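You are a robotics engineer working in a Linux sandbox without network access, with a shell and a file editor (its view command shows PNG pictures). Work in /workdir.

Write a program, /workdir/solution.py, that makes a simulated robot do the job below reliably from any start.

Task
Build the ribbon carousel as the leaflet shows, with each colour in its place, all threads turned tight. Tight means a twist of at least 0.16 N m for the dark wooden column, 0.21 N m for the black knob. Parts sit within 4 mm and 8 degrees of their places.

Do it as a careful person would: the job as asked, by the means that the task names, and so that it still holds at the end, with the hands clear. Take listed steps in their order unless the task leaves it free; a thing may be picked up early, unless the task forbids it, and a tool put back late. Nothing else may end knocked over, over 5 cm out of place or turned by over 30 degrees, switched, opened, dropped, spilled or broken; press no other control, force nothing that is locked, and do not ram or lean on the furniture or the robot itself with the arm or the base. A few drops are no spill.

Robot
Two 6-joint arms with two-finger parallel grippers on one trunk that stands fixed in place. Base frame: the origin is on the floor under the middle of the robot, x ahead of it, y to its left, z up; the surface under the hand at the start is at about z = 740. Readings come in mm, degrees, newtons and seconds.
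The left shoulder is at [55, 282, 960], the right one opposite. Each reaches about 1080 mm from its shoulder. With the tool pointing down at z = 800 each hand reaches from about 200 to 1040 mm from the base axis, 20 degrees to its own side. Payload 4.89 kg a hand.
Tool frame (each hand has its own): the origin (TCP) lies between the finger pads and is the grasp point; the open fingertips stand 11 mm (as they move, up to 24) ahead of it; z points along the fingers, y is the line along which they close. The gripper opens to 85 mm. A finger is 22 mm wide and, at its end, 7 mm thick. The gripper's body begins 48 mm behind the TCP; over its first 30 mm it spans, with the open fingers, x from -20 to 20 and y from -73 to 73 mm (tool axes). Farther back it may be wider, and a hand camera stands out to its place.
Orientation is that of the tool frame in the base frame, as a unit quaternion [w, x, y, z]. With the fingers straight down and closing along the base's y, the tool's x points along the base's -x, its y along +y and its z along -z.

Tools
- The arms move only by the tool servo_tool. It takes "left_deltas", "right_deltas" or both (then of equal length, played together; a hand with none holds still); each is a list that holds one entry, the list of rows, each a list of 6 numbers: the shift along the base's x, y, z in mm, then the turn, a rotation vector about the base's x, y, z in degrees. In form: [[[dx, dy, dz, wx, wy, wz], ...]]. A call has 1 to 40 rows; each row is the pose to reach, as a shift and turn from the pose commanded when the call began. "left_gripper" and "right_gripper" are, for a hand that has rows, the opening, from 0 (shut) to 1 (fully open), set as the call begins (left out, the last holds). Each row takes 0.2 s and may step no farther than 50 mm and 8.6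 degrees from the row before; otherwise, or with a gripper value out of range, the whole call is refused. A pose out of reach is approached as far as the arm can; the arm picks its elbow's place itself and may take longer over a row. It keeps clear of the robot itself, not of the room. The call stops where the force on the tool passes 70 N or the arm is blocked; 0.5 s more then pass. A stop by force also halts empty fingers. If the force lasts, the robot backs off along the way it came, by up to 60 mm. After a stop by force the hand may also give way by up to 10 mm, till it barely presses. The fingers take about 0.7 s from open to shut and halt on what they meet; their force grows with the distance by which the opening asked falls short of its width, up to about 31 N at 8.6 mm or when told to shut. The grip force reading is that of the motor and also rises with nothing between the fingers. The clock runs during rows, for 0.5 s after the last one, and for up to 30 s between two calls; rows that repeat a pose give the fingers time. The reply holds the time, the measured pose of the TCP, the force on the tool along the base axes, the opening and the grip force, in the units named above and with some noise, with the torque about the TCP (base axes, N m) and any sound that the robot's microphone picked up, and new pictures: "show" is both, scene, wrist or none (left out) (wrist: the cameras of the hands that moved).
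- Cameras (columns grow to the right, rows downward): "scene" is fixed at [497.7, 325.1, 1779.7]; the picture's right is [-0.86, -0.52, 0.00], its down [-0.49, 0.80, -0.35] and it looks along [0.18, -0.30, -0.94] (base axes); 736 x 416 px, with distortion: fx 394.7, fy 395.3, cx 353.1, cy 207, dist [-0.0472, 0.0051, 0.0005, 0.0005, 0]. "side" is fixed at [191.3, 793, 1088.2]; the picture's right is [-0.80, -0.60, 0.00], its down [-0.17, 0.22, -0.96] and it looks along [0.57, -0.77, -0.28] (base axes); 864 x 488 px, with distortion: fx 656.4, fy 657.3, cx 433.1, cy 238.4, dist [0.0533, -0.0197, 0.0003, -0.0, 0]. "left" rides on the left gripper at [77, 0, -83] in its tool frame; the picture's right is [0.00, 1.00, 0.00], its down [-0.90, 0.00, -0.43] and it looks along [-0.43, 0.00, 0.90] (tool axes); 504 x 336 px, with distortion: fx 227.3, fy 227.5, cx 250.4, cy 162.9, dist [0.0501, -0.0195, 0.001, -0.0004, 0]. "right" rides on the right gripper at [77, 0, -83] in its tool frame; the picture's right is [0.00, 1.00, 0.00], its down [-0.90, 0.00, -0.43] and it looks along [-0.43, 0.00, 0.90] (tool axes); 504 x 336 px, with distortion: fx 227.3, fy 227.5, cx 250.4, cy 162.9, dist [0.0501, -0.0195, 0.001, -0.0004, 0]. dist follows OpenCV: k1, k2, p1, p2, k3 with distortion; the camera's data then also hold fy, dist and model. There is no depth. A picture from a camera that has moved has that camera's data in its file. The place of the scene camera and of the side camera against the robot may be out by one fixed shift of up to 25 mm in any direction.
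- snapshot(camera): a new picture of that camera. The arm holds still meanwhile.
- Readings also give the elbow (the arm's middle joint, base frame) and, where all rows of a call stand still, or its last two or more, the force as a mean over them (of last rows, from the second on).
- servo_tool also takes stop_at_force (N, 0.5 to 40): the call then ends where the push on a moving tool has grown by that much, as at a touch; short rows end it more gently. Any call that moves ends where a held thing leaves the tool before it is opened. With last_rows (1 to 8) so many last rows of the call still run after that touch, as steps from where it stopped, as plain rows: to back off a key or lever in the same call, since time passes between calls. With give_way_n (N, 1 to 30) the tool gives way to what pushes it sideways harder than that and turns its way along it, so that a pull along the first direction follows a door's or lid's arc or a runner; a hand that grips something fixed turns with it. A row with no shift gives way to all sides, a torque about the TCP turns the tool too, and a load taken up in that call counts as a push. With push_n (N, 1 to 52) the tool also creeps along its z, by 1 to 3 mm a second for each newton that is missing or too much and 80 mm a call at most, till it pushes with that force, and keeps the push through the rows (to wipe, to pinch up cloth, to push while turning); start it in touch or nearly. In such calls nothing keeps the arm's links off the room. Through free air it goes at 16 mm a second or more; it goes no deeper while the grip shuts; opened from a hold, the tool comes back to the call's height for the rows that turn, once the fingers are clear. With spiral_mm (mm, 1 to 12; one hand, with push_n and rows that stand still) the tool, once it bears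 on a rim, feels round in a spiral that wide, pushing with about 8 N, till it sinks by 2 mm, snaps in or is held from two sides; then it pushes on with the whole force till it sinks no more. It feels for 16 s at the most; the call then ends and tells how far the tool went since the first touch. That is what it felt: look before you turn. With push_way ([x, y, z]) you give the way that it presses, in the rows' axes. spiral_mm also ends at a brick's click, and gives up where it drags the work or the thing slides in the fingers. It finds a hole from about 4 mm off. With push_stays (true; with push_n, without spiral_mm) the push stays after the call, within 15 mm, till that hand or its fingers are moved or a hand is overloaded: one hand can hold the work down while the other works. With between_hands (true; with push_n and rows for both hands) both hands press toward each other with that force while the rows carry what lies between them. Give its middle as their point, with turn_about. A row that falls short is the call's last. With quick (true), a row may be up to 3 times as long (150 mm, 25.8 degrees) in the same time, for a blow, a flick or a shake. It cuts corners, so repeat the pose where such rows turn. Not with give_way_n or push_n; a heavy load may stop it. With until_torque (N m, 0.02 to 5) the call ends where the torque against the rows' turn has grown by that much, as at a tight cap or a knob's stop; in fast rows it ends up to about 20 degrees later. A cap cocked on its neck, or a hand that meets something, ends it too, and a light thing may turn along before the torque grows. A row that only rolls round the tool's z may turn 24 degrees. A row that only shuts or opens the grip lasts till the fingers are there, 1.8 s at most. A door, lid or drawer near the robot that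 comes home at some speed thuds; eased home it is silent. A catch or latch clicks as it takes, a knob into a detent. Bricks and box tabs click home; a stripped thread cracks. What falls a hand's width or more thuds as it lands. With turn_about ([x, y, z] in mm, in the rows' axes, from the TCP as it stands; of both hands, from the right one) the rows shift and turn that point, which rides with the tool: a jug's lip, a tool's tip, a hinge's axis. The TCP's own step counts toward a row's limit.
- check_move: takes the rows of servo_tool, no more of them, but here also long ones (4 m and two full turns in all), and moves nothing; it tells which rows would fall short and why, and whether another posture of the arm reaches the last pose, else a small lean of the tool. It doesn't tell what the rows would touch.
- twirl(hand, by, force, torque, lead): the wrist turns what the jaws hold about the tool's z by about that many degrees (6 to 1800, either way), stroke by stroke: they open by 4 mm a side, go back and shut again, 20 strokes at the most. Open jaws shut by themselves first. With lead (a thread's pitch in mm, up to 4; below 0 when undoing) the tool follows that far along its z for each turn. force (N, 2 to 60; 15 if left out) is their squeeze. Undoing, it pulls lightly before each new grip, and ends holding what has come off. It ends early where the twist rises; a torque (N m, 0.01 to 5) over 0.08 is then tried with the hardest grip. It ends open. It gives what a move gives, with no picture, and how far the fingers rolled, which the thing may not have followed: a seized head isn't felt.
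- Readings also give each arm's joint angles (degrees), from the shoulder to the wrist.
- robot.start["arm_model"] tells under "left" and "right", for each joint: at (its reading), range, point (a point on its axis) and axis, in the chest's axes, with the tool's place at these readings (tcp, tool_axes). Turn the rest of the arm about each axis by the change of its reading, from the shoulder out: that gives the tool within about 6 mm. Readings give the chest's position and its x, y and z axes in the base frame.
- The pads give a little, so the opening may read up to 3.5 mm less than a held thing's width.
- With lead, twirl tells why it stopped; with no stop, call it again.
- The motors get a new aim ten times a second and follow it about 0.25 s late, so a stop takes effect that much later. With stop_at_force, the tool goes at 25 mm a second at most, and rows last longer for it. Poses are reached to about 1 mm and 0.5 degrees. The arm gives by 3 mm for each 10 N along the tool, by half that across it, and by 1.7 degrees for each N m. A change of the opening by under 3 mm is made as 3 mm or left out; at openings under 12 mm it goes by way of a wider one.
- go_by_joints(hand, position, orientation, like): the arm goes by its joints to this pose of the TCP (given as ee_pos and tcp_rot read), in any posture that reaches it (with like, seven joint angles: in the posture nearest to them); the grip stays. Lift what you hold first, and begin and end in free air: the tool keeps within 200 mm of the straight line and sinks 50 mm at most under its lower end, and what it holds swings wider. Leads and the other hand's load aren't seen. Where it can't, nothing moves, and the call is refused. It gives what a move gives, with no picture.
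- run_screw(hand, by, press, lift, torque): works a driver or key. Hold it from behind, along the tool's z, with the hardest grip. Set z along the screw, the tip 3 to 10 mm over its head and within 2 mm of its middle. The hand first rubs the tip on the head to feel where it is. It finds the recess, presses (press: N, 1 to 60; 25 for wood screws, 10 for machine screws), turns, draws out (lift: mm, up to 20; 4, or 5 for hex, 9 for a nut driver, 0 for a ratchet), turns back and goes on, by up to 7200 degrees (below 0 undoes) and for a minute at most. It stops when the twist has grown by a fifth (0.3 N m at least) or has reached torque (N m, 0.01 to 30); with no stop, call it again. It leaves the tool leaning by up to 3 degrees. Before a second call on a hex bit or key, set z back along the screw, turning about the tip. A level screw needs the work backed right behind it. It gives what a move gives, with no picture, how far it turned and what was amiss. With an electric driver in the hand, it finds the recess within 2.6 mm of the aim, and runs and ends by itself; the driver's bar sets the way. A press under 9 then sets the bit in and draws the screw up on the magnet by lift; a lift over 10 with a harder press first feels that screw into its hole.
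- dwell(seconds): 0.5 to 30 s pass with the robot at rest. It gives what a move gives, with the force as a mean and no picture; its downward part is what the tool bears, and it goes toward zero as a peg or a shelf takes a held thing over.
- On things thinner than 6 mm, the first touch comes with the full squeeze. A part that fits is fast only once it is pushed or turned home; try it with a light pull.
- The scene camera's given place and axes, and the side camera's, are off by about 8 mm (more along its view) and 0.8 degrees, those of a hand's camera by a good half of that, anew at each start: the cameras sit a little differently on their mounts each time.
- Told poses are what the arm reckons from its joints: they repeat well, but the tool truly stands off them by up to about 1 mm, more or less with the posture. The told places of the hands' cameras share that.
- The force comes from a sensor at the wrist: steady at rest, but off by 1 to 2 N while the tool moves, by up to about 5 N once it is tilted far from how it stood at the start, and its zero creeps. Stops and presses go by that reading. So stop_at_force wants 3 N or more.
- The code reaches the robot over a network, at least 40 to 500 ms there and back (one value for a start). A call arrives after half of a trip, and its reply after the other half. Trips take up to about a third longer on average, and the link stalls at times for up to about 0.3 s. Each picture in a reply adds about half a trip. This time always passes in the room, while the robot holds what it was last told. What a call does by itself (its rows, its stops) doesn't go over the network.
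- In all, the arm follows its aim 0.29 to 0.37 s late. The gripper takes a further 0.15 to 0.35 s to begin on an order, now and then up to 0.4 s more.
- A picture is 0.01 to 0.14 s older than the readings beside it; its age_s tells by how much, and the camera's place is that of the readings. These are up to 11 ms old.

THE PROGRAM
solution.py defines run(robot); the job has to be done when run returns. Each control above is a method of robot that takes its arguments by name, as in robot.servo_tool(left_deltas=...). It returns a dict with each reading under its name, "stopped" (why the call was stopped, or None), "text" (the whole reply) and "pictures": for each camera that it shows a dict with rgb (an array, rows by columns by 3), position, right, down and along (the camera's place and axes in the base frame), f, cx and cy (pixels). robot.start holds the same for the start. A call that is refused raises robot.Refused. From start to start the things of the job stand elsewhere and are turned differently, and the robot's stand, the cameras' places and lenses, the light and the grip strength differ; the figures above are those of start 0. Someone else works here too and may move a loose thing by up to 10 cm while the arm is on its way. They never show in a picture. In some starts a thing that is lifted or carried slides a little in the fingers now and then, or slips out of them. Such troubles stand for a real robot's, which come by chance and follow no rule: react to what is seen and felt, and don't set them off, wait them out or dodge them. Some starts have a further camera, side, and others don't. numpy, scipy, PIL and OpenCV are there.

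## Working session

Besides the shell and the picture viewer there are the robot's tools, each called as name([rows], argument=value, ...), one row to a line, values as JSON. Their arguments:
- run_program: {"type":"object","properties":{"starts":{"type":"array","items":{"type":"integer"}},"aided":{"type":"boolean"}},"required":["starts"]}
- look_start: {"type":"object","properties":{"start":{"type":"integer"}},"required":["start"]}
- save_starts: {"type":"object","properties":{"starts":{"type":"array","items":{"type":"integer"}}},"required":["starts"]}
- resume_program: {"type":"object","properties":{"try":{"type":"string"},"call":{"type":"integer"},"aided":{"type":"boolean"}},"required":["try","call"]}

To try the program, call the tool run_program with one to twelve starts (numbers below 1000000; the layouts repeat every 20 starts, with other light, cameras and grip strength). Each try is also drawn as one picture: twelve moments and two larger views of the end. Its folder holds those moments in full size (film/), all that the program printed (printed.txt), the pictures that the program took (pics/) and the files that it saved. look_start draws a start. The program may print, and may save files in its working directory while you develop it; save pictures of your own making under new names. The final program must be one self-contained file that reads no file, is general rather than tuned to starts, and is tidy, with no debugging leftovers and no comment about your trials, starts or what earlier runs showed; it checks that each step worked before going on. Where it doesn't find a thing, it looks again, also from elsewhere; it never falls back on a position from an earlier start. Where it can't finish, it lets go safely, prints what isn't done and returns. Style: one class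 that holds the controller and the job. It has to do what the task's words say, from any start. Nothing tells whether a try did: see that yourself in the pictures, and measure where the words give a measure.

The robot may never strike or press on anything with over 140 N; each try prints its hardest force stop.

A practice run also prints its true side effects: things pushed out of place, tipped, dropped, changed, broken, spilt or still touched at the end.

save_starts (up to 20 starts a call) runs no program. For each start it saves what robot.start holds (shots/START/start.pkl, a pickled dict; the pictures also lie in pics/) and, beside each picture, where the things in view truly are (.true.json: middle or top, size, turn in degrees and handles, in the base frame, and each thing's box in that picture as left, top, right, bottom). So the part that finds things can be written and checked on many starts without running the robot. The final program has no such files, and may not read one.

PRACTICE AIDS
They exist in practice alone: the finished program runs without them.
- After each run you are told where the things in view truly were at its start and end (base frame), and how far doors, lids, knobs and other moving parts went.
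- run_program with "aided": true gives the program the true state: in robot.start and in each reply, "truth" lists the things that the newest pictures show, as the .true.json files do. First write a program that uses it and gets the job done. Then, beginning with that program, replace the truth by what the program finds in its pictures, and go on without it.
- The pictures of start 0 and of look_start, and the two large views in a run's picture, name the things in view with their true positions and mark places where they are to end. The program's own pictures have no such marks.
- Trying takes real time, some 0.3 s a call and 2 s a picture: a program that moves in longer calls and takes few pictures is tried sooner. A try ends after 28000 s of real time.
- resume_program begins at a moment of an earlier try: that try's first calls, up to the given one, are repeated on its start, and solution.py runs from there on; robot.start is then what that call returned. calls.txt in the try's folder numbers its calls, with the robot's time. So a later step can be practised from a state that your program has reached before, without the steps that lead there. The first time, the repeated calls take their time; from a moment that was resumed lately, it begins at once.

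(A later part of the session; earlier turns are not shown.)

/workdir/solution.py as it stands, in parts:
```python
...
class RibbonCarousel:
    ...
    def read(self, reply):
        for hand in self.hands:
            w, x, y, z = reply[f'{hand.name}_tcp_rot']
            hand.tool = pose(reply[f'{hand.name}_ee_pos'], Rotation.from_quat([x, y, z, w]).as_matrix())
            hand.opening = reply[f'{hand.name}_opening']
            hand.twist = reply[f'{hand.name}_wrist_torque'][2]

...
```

View /workdir/runs/037_start188/film.png

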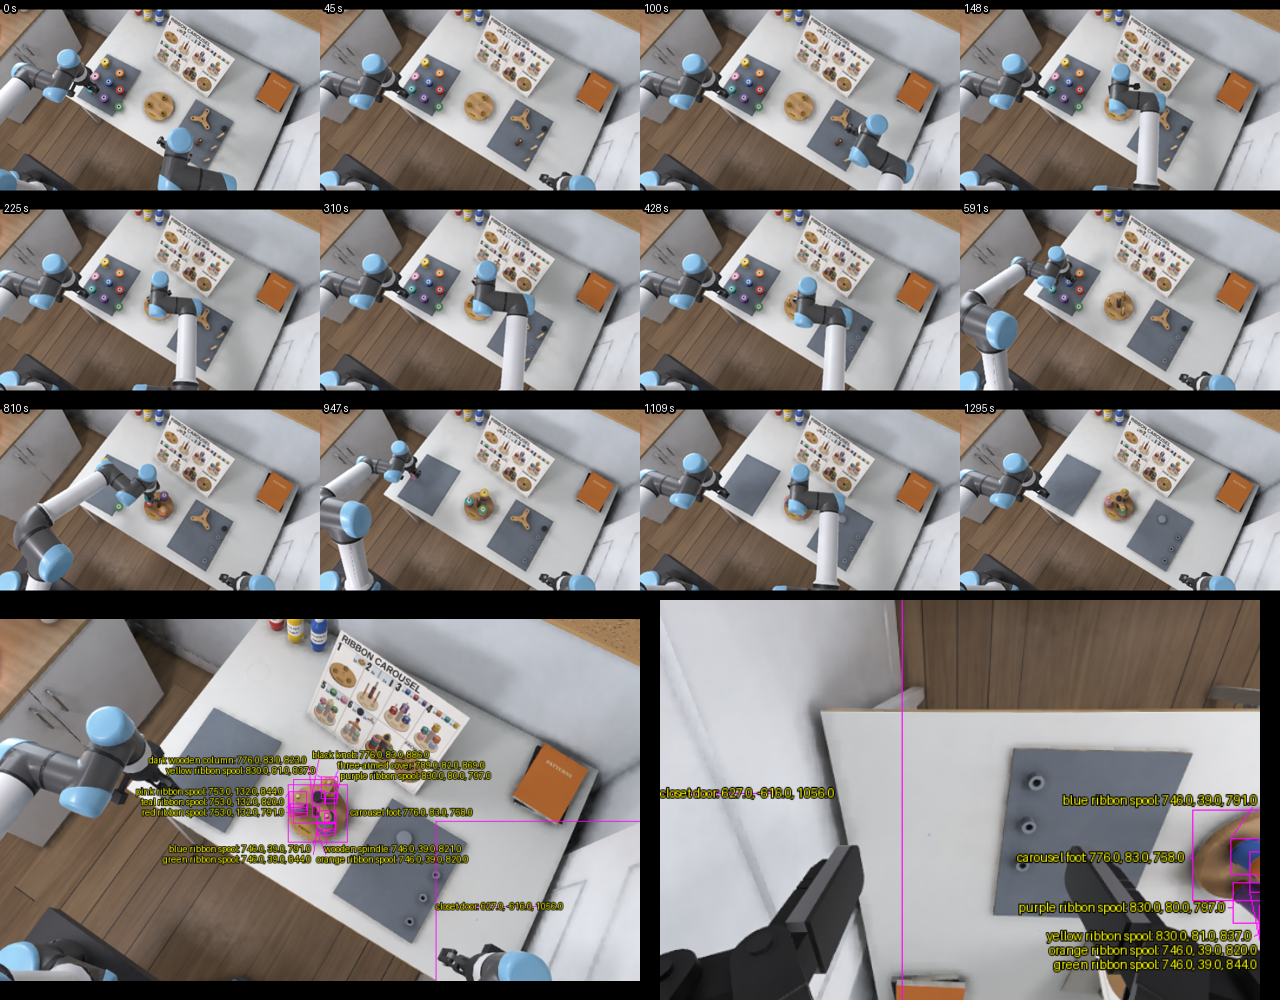

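run_program(starts=[280,281,282,283,284,285,286,287,288,291])

```text
start 280: the program ran to its end; ended at 1231 s after 600 calls; force stops 0; side effects: none; picture: runs/038_start280/film.png
truly, at the start (base frame, mm): carousel foot middle [711.0, 71.0, 758.0], turned -91.0 degrees; wooden spindle middle [579.0, -282.0, 807.0], turned -100.0 degrees; wooden spindle middle [653.0, -294.0, 807.0], turned -100.0 degrees; wooden spindle middle [727.0, -307.0, 807.0], turned -100.0 degrees; purple ribbon spool middle [637.0, 382.0, 767.0], turned -96.0 degrees; yellow ribbon spool middle [665.0, 467.0, 765.0], turned -40.0 degrees; red ribbon spool middle [705.0, 283.0, 761.0], turned -90.0 degrees; teal ribbon spool middle [529.0, 375.0, 758.0], turned -135.0 degrees; pink ribbon spool middle [780.0, 290.0, 756.0], turned -53.0 degrees; blue ribbon spool middle [742.0, 451.0, 761.0], turned -8.0 degrees; orange ribbon spool middle [810.0, 365.0, 760.0], turned -90.0 degrees; green ribbon spool middle [586.0, 232.0, 755.0], turned -35.0 degrees; three-armed cover middle [806.0, -193.0, 760.0], turned -100.0 degrees; dark wooden column middle [652.0, -213.0, 808.0], turned -100.0 degrees; black knob middle [578.0, -398.0, 752.0], turned 91.0 degrees; ribbon spool board middle [705.0, 365.0, 743.0], turned -90.0 degrees
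truly, at the end (base frame, mm): carousel foot middle [711.0, 71.0, 758.0], turned -91.0 degrees; wooden spindle middle [683.0, 25.0, 821.0], turned -85.0 degrees; wooden spindle middle [765.0, 70.0, 821.0], turned -101.0 degrees; wooden spindle middle [685.0, 118.0, 821.0], turned -116.0 degrees; purple ribbon spool middle [765.0, 69.0, 797.0], turned -99.0 degrees; yellow ribbon spool middle [765.0, 69.0, 837.0], turned -42.0 degrees; red ribbon spool middle [685.0, 118.0, 791.0], turned -122.0 degrees; teal ribbon spool middle [686.0, 118.0, 820.0], turned -152.0 degrees; pink ribbon spool middle [686.0, 118.0, 844.0], turned -70.0 degrees; blue ribbon spool middle [683.0, 26.0, 791.0], turned 20.0 degrees; orange ribbon spool middle [683.0, 26.0, 820.0], turned -61.0 degrees; green ribbon spool middle [682.0, 26.0, 844.0], turned -22.0 degrees; three-armed cover middle [724.0, 70.0, 869.0], turned -92.0 degrees; dark wooden column middle [711.0, 71.0, 823.0], turned -101.0 degrees; black knob middle [711.0, 71.0, 886.0], turned 85.0 degrees; closet door middle [577.0, -666.0, 1056.0], slid to 880.0 (shut 0.0, open 880.0)
truly, parts that move: closet door slides from 0 (shut) to 880 (open) mm: 880 at the start, 880 to 880 on the way, 880 at the end
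The carousel is built.

start 281: the program ran to its end; ended at 1233 s after 621 calls; force stops 0; side effects: none; picture: runs/038_start281/film.png
truly, at the start (base frame, mm): carousel foot middle [702.0, -10.0, 758.0], turned -135.0 degrees; wooden spindle middle [592.0, -378.0, 807.0], turned -91.0 degrees; wooden spindle middle [667.0, -379.0, 807.0], turned -91.0 degrees; wooden spindle middle [741.0, -381.0, 807.0], turned -91.0 degrees; purple ribbon spool middle [533.0, 214.0, 766.0], turned 129.0 degrees; yellow ribbon spool middle [658.0, 328.0, 765.0], turned -1.0 degrees; red ribbon spool middle [707.0, 237.0, 761.0], turned -92.0 degrees; teal ribbon spool middle [576.0, 400.0, 760.0], turned -120.0 degrees; pink ribbon spool middle [657.0, 401.0, 756.0], turned -106.0 degrees; blue ribbon spool middle [734.0, 349.0, 761.0], turned 148.0 degrees; orange ribbon spool middle [788.0, 246.0, 760.0], turned -113.0 degrees; green ribbon spool middle [638.0, 240.0, 756.0], turned 163.0 degrees; three-armed cover middle [803.0, -257.0, 760.0], turned -91.0 degrees; dark wooden column middle [653.0, -299.0, 808.0], turned -91.0 degrees; black knob middle [564.0, -194.0, 758.0], turned -178.0 degrees; carousel parts board middle [713.0, -290.0, 751.0], turned -91.0 degrees
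truly, at the end (base frame, mm): carousel foot middle [702.0, -10.0, 758.0], turned -135.0 degrees; wooden spindle middle [650.0, -23.0, 821.0], turned -91.0 degrees; wooden spindle middle [740.0, -48.0, 821.0], turned -92.0 degrees; wooden spindle middle [716.0, 42.0, 821.0], turned -106.0 degrees; purple ribbon spool middle [740.0, -48.0, 797.0], turned 131.0 degrees; yellow ribbon spool middle [739.0, -48.0, 837.0], turned -32.0 degrees; red ribbon spool middle [716.0, 43.0, 791.0], turned -63.0 degrees; teal ribbon spool middle [717.0, 42.0, 820.0], turned -76.0 degrees; pink ribbon spool middle [717.0, 43.0, 844.0], turned -76.0 degrees; blue ribbon spool middle [650.0, -23.0, 791.0], turned 146.0 degrees; orange ribbon spool middle [650.0, -23.0, 820.0], turned -115.0 degrees; green ribbon spool middle [649.0, -23.0, 844.0], turned 163.0 degrees; three-armed cover middle [706.0, 3.0, 869.0], turned -16.0 degrees; dark wooden column middle [702.0, -10.0, 823.0], turned -91.0 degrees; black knob middle [702.0, -10.0, 886.0], turned 167.0 degrees; closet door middle [577.0, -716.0, 1056.0], slid to 880.0 (shut 0.0, open 880.0)
truly, parts that move: closet door slides from 0 (shut) to 880 (open) mm: 880 at the start, 880 to 880 on the way, 880 at the end
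Trouble: the red spool has moved.
The carousel is built.

start 282: the program ran to its end; ended at 1432 s after 724 calls; force stops 0; side effects: none; picture: runs/038_start282/film.png
truly, at the start (base frame, mm): carousel foot middle [663.0, -1.0, 758.0], turned 87.0 degrees; wooden spindle middle [542.0, -350.0, 807.0], turned -94.0 degrees; wooden spindle middle [617.0, -355.0, 807.0], turned -94.0 degrees; wooden spindle middle [692.0, -361.0, 807.0], turned -94.0 degrees; purple ribbon spool middle [564.0, 313.0, 767.0], turned 28.0 degrees; yellow ribbon spool middle [738.0, 278.0, 765.0], turned 75.0 degrees; red ribbon spool middle [644.0, 297.0, 761.0], turned -28.0 degrees; teal ribbon spool middle [481.0, 412.0, 758.0], turned 117.0 degrees; pink ribbon spool middle [629.0, 462.0, 756.0], turned -80.0 degrees; blue ribbon spool middle [655.0, 365.0, 761.0], turned -90.0 degrees; orange ribbon spool middle [760.0, 365.0, 760.0], turned -90.0 degrees; green ribbon spool middle [539.0, 235.0, 755.0], turned -177.0 degrees; three-armed cover middle [759.0, -240.0, 760.0], turned -94.0 degrees; dark wooden column middle [608.0, -274.0, 808.0], turned -94.0 degrees; black knob middle [655.0, -284.0, 758.0], turned 142.0 degrees; carousel parts board middle [668.0, -269.0, 751.0], turned -94.0 degrees
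truly, at the end (base frame, mm): carousel foot middle [663.0, -2.0, 758.0], turned 87.0 degrees; wooden spindle middle [687.0, -50.0, 821.0], turned -116.0 degrees; wooden spindle middle [693.0, 43.0, 821.0], turned -82.0 degrees; wooden spindle middle [609.0, 1.0, 821.0], turned -97.0 degrees; purple ribbon spool middle [609.0, 1.0, 797.0], turned 24.0 degrees; yellow ribbon spool middle [610.0, 1.0, 837.0], turned 72.0 degrees; red ribbon spool middle [687.0, -50.0, 791.0], turned -46.0 degrees; teal ribbon spool middle [686.0, -50.0, 820.0], turned -31.0 degrees; pink ribbon spool middle [688.0, -51.0, 844.0], turned -98.0 degrees; blue ribbon spool middle [693.0, 42.0, 791.0], turned -108.0 degrees; orange ribbon spool middle [693.0, 43.0, 820.0], turned -64.0 degrees; green ribbon spool middle [693.0, 43.0, 844.0], turned -166.0 degrees; three-armed cover middle [671.0, 9.0, 869.0], turned -34.0 degrees; dark wooden column middle [663.0, -2.0, 823.0], turned 12.0 degrees; black knob middle [663.0, -2.0, 886.0], turned 124.0 degrees; closet door middle [527.0, -666.0, 1056.0], slid to 880.0 (shut 0.0, open 880.0)
truly, parts that move: closet door slides from 0 (shut) to 880 (open) mm: 880 at the start, 880 to 880 on the way, 880 at the end
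Trouble: the dark wooden column left the fingers.
Trouble: the fingers did not get round the dark wooden column.
Trouble: the fingers did not get round the dark wooden column.
Trouble: something is in the way to the dark wooden column.
The carousel is built.

start 283: the program ran to its end; ended at 1130 s after 602 calls; force stops 0; side effects: none; picture: runs/038_start283/film.png
truly, at the start (base frame, mm): carousel foot middle [602.0, 80.0, 758.0], turned -32.0 degrees; wooden spindle middle [535.0, -355.0, 807.0], turned -90.0 degrees; wooden spindle middle [610.0, -355.0, 807.0], turned -90.0 degrees; wooden spindle middle [685.0, -355.0, 807.0], turned -90.0 degrees; purple ribbon spool middle [550.0, 364.0, 767.0], turned -89.0 degrees; yellow ribbon spool middle [692.0, 431.0, 765.0], turned 88.0 degrees; red ribbon spool middle [754.0, 301.0, 761.0], turned -74.0 degrees; teal ribbon spool middle [548.0, 446.0, 760.0], turned -89.0 degrees; pink ribbon spool middle [625.0, 468.0, 756.0], turned 90.0 degrees; blue ribbon spool middle [671.0, 321.0, 761.0], turned 151.0 degrees; orange ribbon spool middle [763.0, 381.0, 760.0], turned 180.0 degrees; green ribbon spool middle [538.0, 266.0, 756.0], turned 62.0 degrees; three-armed cover middle [744.0, -230.0, 760.0], turned -90.0 degrees; dark wooden column middle [595.0, -275.0, 808.0], turned -90.0 degrees; black knob middle [539.0, -127.0, 755.0], turned -165.0 degrees; carousel parts board middle [655.0, -265.0, 751.0], turned -90.0 degrees
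truly, at the end (base frame, mm): carousel foot middle [601.0, 80.0, 758.0], turned -32.0 degrees; wooden spindle middle [547.0, 82.0, 821.0], turned -91.0 degrees; wooden spindle middle [626.0, 32.0, 821.0], turned -108.0 degrees; wooden spindle middle [630.0, 125.0, 821.0], turned -77.0 degrees; purple ribbon spool middle [630.0, 126.0, 797.0], turned -75.0 degrees; yellow ribbon spool middle [630.0, 126.0, 837.0], turned 100.0 degrees; red ribbon spool middle [547.0, 83.0, 791.0], turned -91.0 degrees; teal ribbon spool middle [547.0, 81.0, 820.0], turned -91.0 degrees; pink ribbon spool middle [548.0, 81.0, 844.0], turned 88.0 degrees; blue ribbon spool middle [626.0, 31.0, 791.0], turned 119.0 degrees; orange ribbon spool middle [626.0, 32.0, 820.0], turned 148.0 degrees; green ribbon spool middle [626.0, 32.0, 844.0], turned 45.0 degrees; three-armed cover middle [608.0, 68.0, 869.0], turned -152.0 degrees; dark wooden column middle [601.0, 80.0, 823.0], turned -93.0 degrees; black knob middle [601.0, 80.0, 886.0], turned -171.0 degrees; closet door middle [527.0, -666.0, 1056.0], slid to 880.0 (shut 0.0, open 880.0)
truly, parts that move: closet door slides from 0 (shut) to 880 (open) mm: 880 at the start, 880 to 880 on the way, 880 at the end
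The carousel is built.

start 284: the program ran to its end; ended at 1158 s after 610 calls; force stops 0; side effects: none; picture: runs/038_start284/film.png
truly, at the start (base frame, mm): carousel foot middle [651.0, 14.0, 758.0], turned 34.0 degrees; wooden spindle middle [587.0, -342.0, 807.0], turned -91.0 degrees; wooden spindle middle [662.0, -343.0, 807.0], turned -91.0 degrees; wooden spindle middle [737.0, -344.0, 807.0], turned -91.0 degrees; purple ribbon spool middle [623.0, 272.0, 767.0], turned -22.0 degrees; yellow ribbon spool middle [807.0, 422.0, 765.0], turned -13.0 degrees; red ribbon spool middle [701.0, 289.0, 761.0], turned -88.0 degrees; teal ribbon spool middle [574.0, 481.0, 760.0], turned 72.0 degrees; pink ribbon spool middle [657.0, 462.0, 756.0], turned 137.0 degrees; blue ribbon spool middle [698.0, 371.0, 761.0], turned -88.0 degrees; orange ribbon spool middle [769.0, 349.0, 760.0], turned -179.0 degrees; green ribbon spool middle [529.0, 312.0, 755.0], turned 98.0 degrees; three-armed cover middle [798.0, -220.0, 760.0], turned -91.0 degrees; dark wooden column middle [649.0, -262.0, 808.0], turned -91.0 degrees; black knob middle [798.0, -321.0, 758.0], turned 129.0 degrees; ribbon spool board middle [698.0, 371.0, 743.0], turned -88.0 degrees
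truly, at the end (base frame, mm): carousel foot middle [652.0, 14.0, 758.0], turned 33.0 degrees; wooden spindle middle [706.0, 17.0, 821.0], turned -88.0 degrees; wooden spindle middle [628.0, -34.0, 821.0], turned -78.0 degrees; wooden spindle middle [623.0, 59.0, 821.0], turned -117.0 degrees; purple ribbon spool middle [624.0, 59.0, 797.0], turned -32.0 degrees; yellow ribbon spool middle [624.0, 59.0, 837.0], turned -26.0 degrees; red ribbon spool middle [628.0, -34.0, 791.0], turned -54.0 degrees; teal ribbon spool middle [628.0, -35.0, 820.0], turned 108.0 degrees; pink ribbon spool middle [629.0, -35.0, 844.0], turned 153.0 degrees; blue ribbon spool middle [706.0, 16.0, 791.0], turned -84.0 degrees; orange ribbon spool middle [706.0, 16.0, 820.0], turned -176.0 degrees; green ribbon spool middle [706.0, 16.0, 844.0], turned 101.0 degrees; three-armed cover middle [646.0, 2.0, 869.0], turned 153.0 degrees; dark wooden column middle [652.0, 14.0, 823.0], turned -88.0 degrees; black knob middle [652.0, 14.0, 886.0], turned 106.0 degrees; closet door middle [577.0, -666.0, 1056.0], slid to 880.0 (shut 0.0, open 880.0)
truly, parts that move: closet door slides from 0 (shut) to 880 (open) mm: 880 at the start, 880 to 880 on the way, 880 at the end
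The carousel is built.

start 285: the program ran to its end; ended at 1121 s after 592 calls; force stops 0; side effects: none; picture: runs/038_start285/film.png
truly, at the start (base frame, mm): carousel foot middle [651.0, 91.0, 758.0], turned -59.0 degrees; wooden spindle middle [539.0, -307.0, 807.0], turned -84.0 degrees; wooden spindle middle [613.0, -299.0, 807.0], turned -84.0 degrees; wooden spindle middle [688.0, -291.0, 807.0], turned -84.0 degrees; purple ribbon spool middle [533.0, 350.0, 767.0], turned 94.0 degrees; yellow ribbon spool middle [766.0, 500.0, 765.0], turned -84.0 degrees; red ribbon spool middle [679.0, 325.0, 761.0], turned -84.0 degrees; teal ribbon spool middle [500.0, 493.0, 760.0], turned -173.0 degrees; pink ribbon spool middle [628.0, 429.0, 756.0], turned -83.0 degrees; blue ribbon spool middle [707.0, 420.0, 761.0], turned 106.0 degrees; orange ribbon spool middle [747.0, 356.0, 760.0], turned 104.0 degrees; green ribbon spool middle [609.0, 322.0, 756.0], turned 142.0 degrees; three-armed cover middle [734.0, -161.0, 760.0], turned -84.0 degrees; dark wooden column middle [590.0, -221.0, 808.0], turned -84.0 degrees; black knob middle [529.0, -226.0, 758.0], turned 147.0 degrees; carousel parts board middle [649.0, -205.0, 751.0], turned -84.0 degrees
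truly, at the end (base frame, mm): carousel foot middle [651.0, 90.0, 758.0], turned -60.0 degrees; wooden spindle middle [697.0, 117.0, 821.0], turned -83.0 degrees; wooden spindle middle [604.0, 117.0, 821.0], turned -82.0 degrees; wooden spindle middle [651.0, 36.0, 821.0], turned -82.0 degrees; purple ribbon spool middle [697.0, 118.0, 797.0], turned 95.0 degrees; yellow ribbon spool middle [698.0, 118.0, 837.0], turned -84.0 degrees; red ribbon spool middle [604.0, 117.0, 791.0], turned -82.0 degrees; teal ribbon spool middle [604.0, 117.0, 820.0], turned -173.0 degrees; pink ribbon spool middle [605.0, 117.0, 844.0], turned -83.0 degrees; blue ribbon spool middle [651.0, 36.0, 791.0], turned 58.0 degrees; orange ribbon spool middle [651.0, 37.0, 820.0], turned 149.0 degrees; green ribbon spool middle [651.0, 37.0, 844.0], turned 96.0 degrees; three-armed cover middle [650.0, 76.0, 869.0], turned 179.0 degrees; dark wooden column middle [651.0, 90.0, 823.0], turned -83.0 degrees; black knob middle [651.0, 90.0, 886.0], turned 144.0 degrees; closet door middle [527.0, -616.0, 1056.0], slid to 880.0 (shut 0.0, open 880.0)
truly, parts that move: closet door slides from 0 (shut) to 880 (open) mm: 880 at the start, 880 to 880 on the way, 880 at the end
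The carousel is built.

start 286: the program ran to its end; ended at 1193 s after 641 calls; force stops 0; side effects: none; picture: runs/038_start286/film.png
truly, at the start (base frame, mm): carousel foot middle [791.0, -35.0, 758.0], turned -1.0 degrees; wooden spindle middle [622.0, -423.0, 807.0], turned -101.0 degrees; wooden spindle middle [695.0, -437.0, 807.0], turned -101.0 degrees; wooden spindle middle [769.0, -452.0, 807.0], turned -101.0 degrees; purple ribbon spool middle [926.0, 334.0, 766.0], turned -82.0 degrees; yellow ribbon spool middle [831.0, 325.0, 765.0], turned 14.0 degrees; red ribbon spool middle [711.0, 203.0, 761.0], turned 87.0 degrees; teal ribbon spool middle [683.0, 397.0, 759.0], turned 180.0 degrees; pink ribbon spool middle [755.0, 347.0, 756.0], turned -90.0 degrees; blue ribbon spool middle [755.0, 265.0, 761.0], turned -90.0 degrees; orange ribbon spool middle [840.0, 243.0, 760.0], turned 54.0 degrees; green ribbon spool middle [592.0, 136.0, 755.0], turned 70.0 degrees; three-armed cover middle [851.0, -341.0, 760.0], turned -101.0 degrees; dark wooden column middle [696.0, -356.0, 808.0], turned -101.0 degrees; black knob middle [717.0, -231.0, 758.0], turned 177.0 degrees; ribbon spool board middle [755.0, 265.0, 743.0], turned -90.0 degrees
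truly, at the end (base frame, mm): carousel foot middle [791.0, -34.0, 758.0], turned -2.0 degrees; wooden spindle middle [837.0, -62.0, 821.0], turned -99.0 degrees; wooden spindle middle [792.0, 20.0, 821.0], turned -103.0 degrees; wooden spindle middle [744.0, -59.0, 821.0], turned -103.0 degrees; purple ribbon spool middle [793.0, 20.0, 797.0], turned -123.0 degrees; yellow ribbon spool middle [792.0, 20.0, 837.0], turned 57.0 degrees; red ribbon spool middle [744.0, -59.0, 791.0], turned 84.0 degrees; teal ribbon spool middle [744.0, -59.0, 820.0], turned 133.0 degrees; pink ribbon spool middle [744.0, -59.0, 844.0], turned -92.0 degrees; blue ribbon spool middle [837.0, -62.0, 791.0], turned -107.0 degrees; orange ribbon spool middle [837.0, -62.0, 820.0], turned 37.0 degrees; green ribbon spool middle [836.0, -62.0, 844.0], turned 67.0 degrees; three-armed cover middle [803.0, -41.0, 869.0], turned -122.0 degrees; dark wooden column middle [791.0, -34.0, 823.0], turned -103.0 degrees; black knob middle [791.0, -34.0, 886.0], turned 129.0 degrees; carousel parts board middle [757.0, -358.0, 751.0], turned -101.0 degrees
The carousel is built.

start 287: the program ran to its end; ended at 1281 s after 698 calls; force stops 0; side effects: none; picture: runs/038_start287/film.png
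truly, at the start (base frame, mm): carousel foot middle [712.0, -48.0, 758.0], turned 22.0 degrees; wooden spindle middle [534.0, -406.0, 807.0], turned -88.0 degrees; wooden spindle middle [609.0, -403.0, 807.0], turned -88.0 degrees; wooden spindle middle [684.0, -400.0, 807.0], turned -88.0 degrees; purple ribbon spool middle [570.0, 307.0, 767.0], turned -21.0 degrees; yellow ribbon spool middle [755.0, 408.0, 765.0], turned -86.0 degrees; red ribbon spool middle [684.0, 244.0, 761.0], turned 154.0 degrees; teal ribbon spool middle [477.0, 380.0, 758.0], turned 75.0 degrees; pink ribbon spool middle [662.0, 414.0, 756.0], turned -132.0 degrees; blue ribbon spool middle [662.0, 337.0, 761.0], turned -91.0 degrees; orange ribbon spool middle [766.0, 268.0, 760.0], turned 11.0 degrees; green ribbon spool middle [586.0, 205.0, 756.0], turned -106.0 degrees; three-armed cover middle [738.0, -273.0, 760.0], turned -88.0 degrees; dark wooden column middle [591.0, -324.0, 808.0], turned -88.0 degrees; black knob middle [464.0, -451.0, 756.0], turned -59.0 degrees; carousel parts board middle [650.0, -311.0, 751.0], turned -88.0 degrees
truly, at the end (base frame, mm): carousel foot middle [712.0, -48.0, 758.0], turned 22.0 degrees; wooden spindle middle [678.0, -91.0, 821.0], turned -79.0 degrees; wooden spindle middle [765.0, -56.0, 821.0], turned -80.0 degrees; wooden spindle middle [691.0, 2.0, 821.0], turned -65.0 degrees; purple ribbon spool middle [691.0, 2.0, 797.0], turned -43.0 degrees; yellow ribbon spool middle [691.0, 2.0, 837.0], turned -84.0 degrees; red ribbon spool middle [678.0, -90.0, 791.0], turned 177.0 degrees; teal ribbon spool middle [677.0, -91.0, 820.0], turned -8.0 degrees; pink ribbon spool middle [679.0, -91.0, 844.0], turned -128.0 degrees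; blue ribbon spool middle [766.0, -56.0, 791.0], turned -120.0 degrees; orange ribbon spool middle [765.0, -56.0, 820.0], turned 18.0 degrees; green ribbon spool middle [765.0, -56.0, 844.0], turned -99.0 degrees; three-armed cover middle [725.0, -50.0, 869.0], turned -98.0 degrees; dark wooden column middle [712.0, -48.0, 823.0], turned -81.0 degrees; black knob middle [712.0, -48.0, 886.0], turned 122.0 degrees; closet door middle [527.0, -716.0, 1056.0], slid to 880.0 (shut 0.0, open 880.0)
truly, parts that move: closet door slides from 0 (shut) to 880 (open) mm: 880 at the start, 880 to 880 on the way, 880 at the end
Trouble: the fingers did not get round the purple spool.
Trouble: the yellow spool left the fingers.
The carousel is built.

start 288: the program ran to its end; ended at 1150 s after 631 calls; force stops 0; side effects: none; picture: runs/038_start288/film.png
truly, at the start (base frame, mm): carousel foot middle [776.0, 83.0, 758.0], turned -93.0 degrees; wooden spindle middle [639.0, -288.0, 807.0], turned -92.0 degrees; wooden spindle middle [714.0, -290.0, 807.0], turned -92.0 degrees; wooden spindle middle [789.0, -293.0, 807.0], turned -92.0 degrees; purple ribbon spool middle [647.0, 374.0, 767.0], turned 59.0 degrees; yellow ribbon spool middle [840.0, 505.0, 765.0], turned -97.0 degrees; red ribbon spool middle [739.0, 327.0, 761.0], turned -98.0 degrees; teal ribbon spool middle [656.0, 474.0, 760.0], turned -79.0 degrees; pink ribbon spool middle [735.0, 508.0, 756.0], turned -61.0 degrees; blue ribbon spool middle [746.0, 413.0, 761.0], turned -88.0 degrees; orange ribbon spool middle [828.0, 389.0, 760.0], turned -24.0 degrees; green ribbon spool middle [651.0, 278.0, 755.0], turned -122.0 degrees; three-armed cover middle [851.0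, -169.0, 760.0], turned -92.0 degrees; dark wooden column middle [701.0, -210.0, 808.0], turned -92.0 degrees; black knob middle [853.0, -302.0, 758.0], turned 26.0 degrees; carousel parts board middle [762.0, -202.0, 751.0], turned -92.0 degrees
truly, at the end (base frame, mm): carousel foot middle [775.0, 81.0, 758.0], turned -95.0 degrees; wooden spindle middle [829.0, 77.0, 821.0], turned -56.0 degrees; wooden spindle middle [752.0, 130.0, 821.0], turned -96.0 degrees; wooden spindle middle [745.0, 37.0, 821.0], turned -83.0 degrees; purple ribbon spool middle [829.0, 77.0, 797.0], turned 54.0 degrees; yellow ribbon spool middle [829.0, 77.0, 837.0], turned -102.0 degrees; red ribbon spool middle [752.0, 130.0, 791.0], turned -120.0 degrees; teal ribbon spool middle [752.0, 130.0, 820.0], turned -113.0 degrees; pink ribbon spool middle [752.0, 129.0, 844.0], turned -81.0 degrees; blue ribbon spool middle [745.0, 36.0, 791.0], turned -61.0 degrees; orange ribbon spool middle [745.0, 37.0, 820.0], turned 2.0 degrees; green ribbon spool middle [745.0, 37.0, 844.0], turned -111.0 degrees; three-armed cover middle [770.0, 94.0, 869.0], turned 25.0 degrees; dark wooden column middle [775.0, 81.0, 823.0], turned -96.0 degrees; black knob middle [775.0, 81.0, 886.0], turned 6.0 degrees; closet door middle [627.0, -616.0, 1056.0], slid to 880.0 (shut 0.0, open 880.0)
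truly, parts that move: closet door slides from 0 (shut) to 880 (open) mm: 880 at the start, 880 to 880 on the way, 880 at the end
The carousel is built.

start 291: the program ran to its end; ended at 1468 s after 625 calls; force stops 0; side effects: none; picture: runs/038_start291/film.png
truly, at the start (base frame, mm): carousel foot middle [678.0, 82.0, 758.0], turned -110.0 degrees; wooden spindle middle [585.0, -305.0, 807.0], turned -90.0 degrees; wooden spindle middle [660.0, -305.0, 807.0], turned -90.0 degrees; wooden spindle middle [735.0, -305.0, 807.0], turned -90.0 degrees; purple ribbon spool middle [565.0, 328.0, 767.0], turned -39.0 degrees; yellow ribbon spool middle [745.0, 511.0, 765.0], turned 28.0 degrees; red ribbon spool middle [664.0, 335.0, 761.0], turned -168.0 degrees; teal ribbon spool middle [572.0, 531.0, 760.0], turned 7.0 degrees; pink ribbon spool middle [803.0, 345.0, 756.0], turned 52.0 degrees; blue ribbon spool middle [716.0, 418.0, 761.0], turned -141.0 degrees; orange ribbon spool middle [788.0, 433.0, 760.0], turned 179.0 degrees; green ribbon spool middle [654.0, 532.0, 756.0], turned 31.0 degrees; three-armed cover middle [794.0, -180.0, 760.0], turned -90.0 degrees; dark wooden column middle [645.0, -225.0, 808.0], turned -90.0 degrees; black knob middle [576.0, -64.0, 755.0], turned -167.0 degrees; carousel parts board middle [705.0, -215.0, 751.0], turned -90.0 degrees
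truly, at the end (base frame, mm): carousel foot middle [678.0, 82.0, 758.0], turned -110.0 degrees; wooden spindle middle [669.0, 135.0, 821.0], turned -80.0 degrees; wooden spindle middle [636.0, 48.0, 821.0], turned -95.0 degrees; wooden spindle middle [729.0, 63.0, 821.0], turned -90.0 degrees; purple ribbon spool middle [729.0, 63.0, 797.0], turned -47.0 degrees; yellow ribbon spool middle [729.0, 63.0, 837.0], turned 22.0 degrees; red ribbon spool middle [670.0, 136.0, 791.0], turned 145.0 degrees; teal ribbon spool middle [670.0, 136.0, 820.0], turned -28.0 degrees; pink ribbon spool middle [670.0, 135.0, 844.0], turned 17.0 degrees; blue ribbon spool middle [637.0, 48.0, 791.0], turned -128.0 degrees; orange ribbon spool middle [637.0, 48.0, 820.0], turned -171.0 degrees; green ribbon spool middle [637.0, 48.0, 844.0], turned 26.0 degrees; three-armed cover middle [676.0, 95.0, 869.0], turned 9.0 degrees; dark wooden column middle [678.0, 82.0, 823.0], turned -95.0 degrees; black knob middle [678.0, 82.0, 886.0], turned 124.0 degrees; closet door middle [577.0, -616.0, 1056.0], slid to 880.0 (shut 0.0, open 880.0)
truly, parts that move: closet door slides from 0 (shut) to 880 (open) mm: 880 at the start, 880 to 880 on the way, 880 at the end
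The carousel is built.
```

```bash
cd /workdir && md5sum solution.py dev/sol_037.py && wc -l solution.py && python3 -c "import ast;ast.parse(open('solution.py').read());print('parses')" && grep -nE "open\(|truth|pickle|imwrite|\.save\(" solution.py | head
```

```text
94aadb5a30461503e1343ec45efe4815  solution.py
94aadb5a30461503e1343ec45efe4815  dev/sol_037.py
1440 solution.py
parses
```

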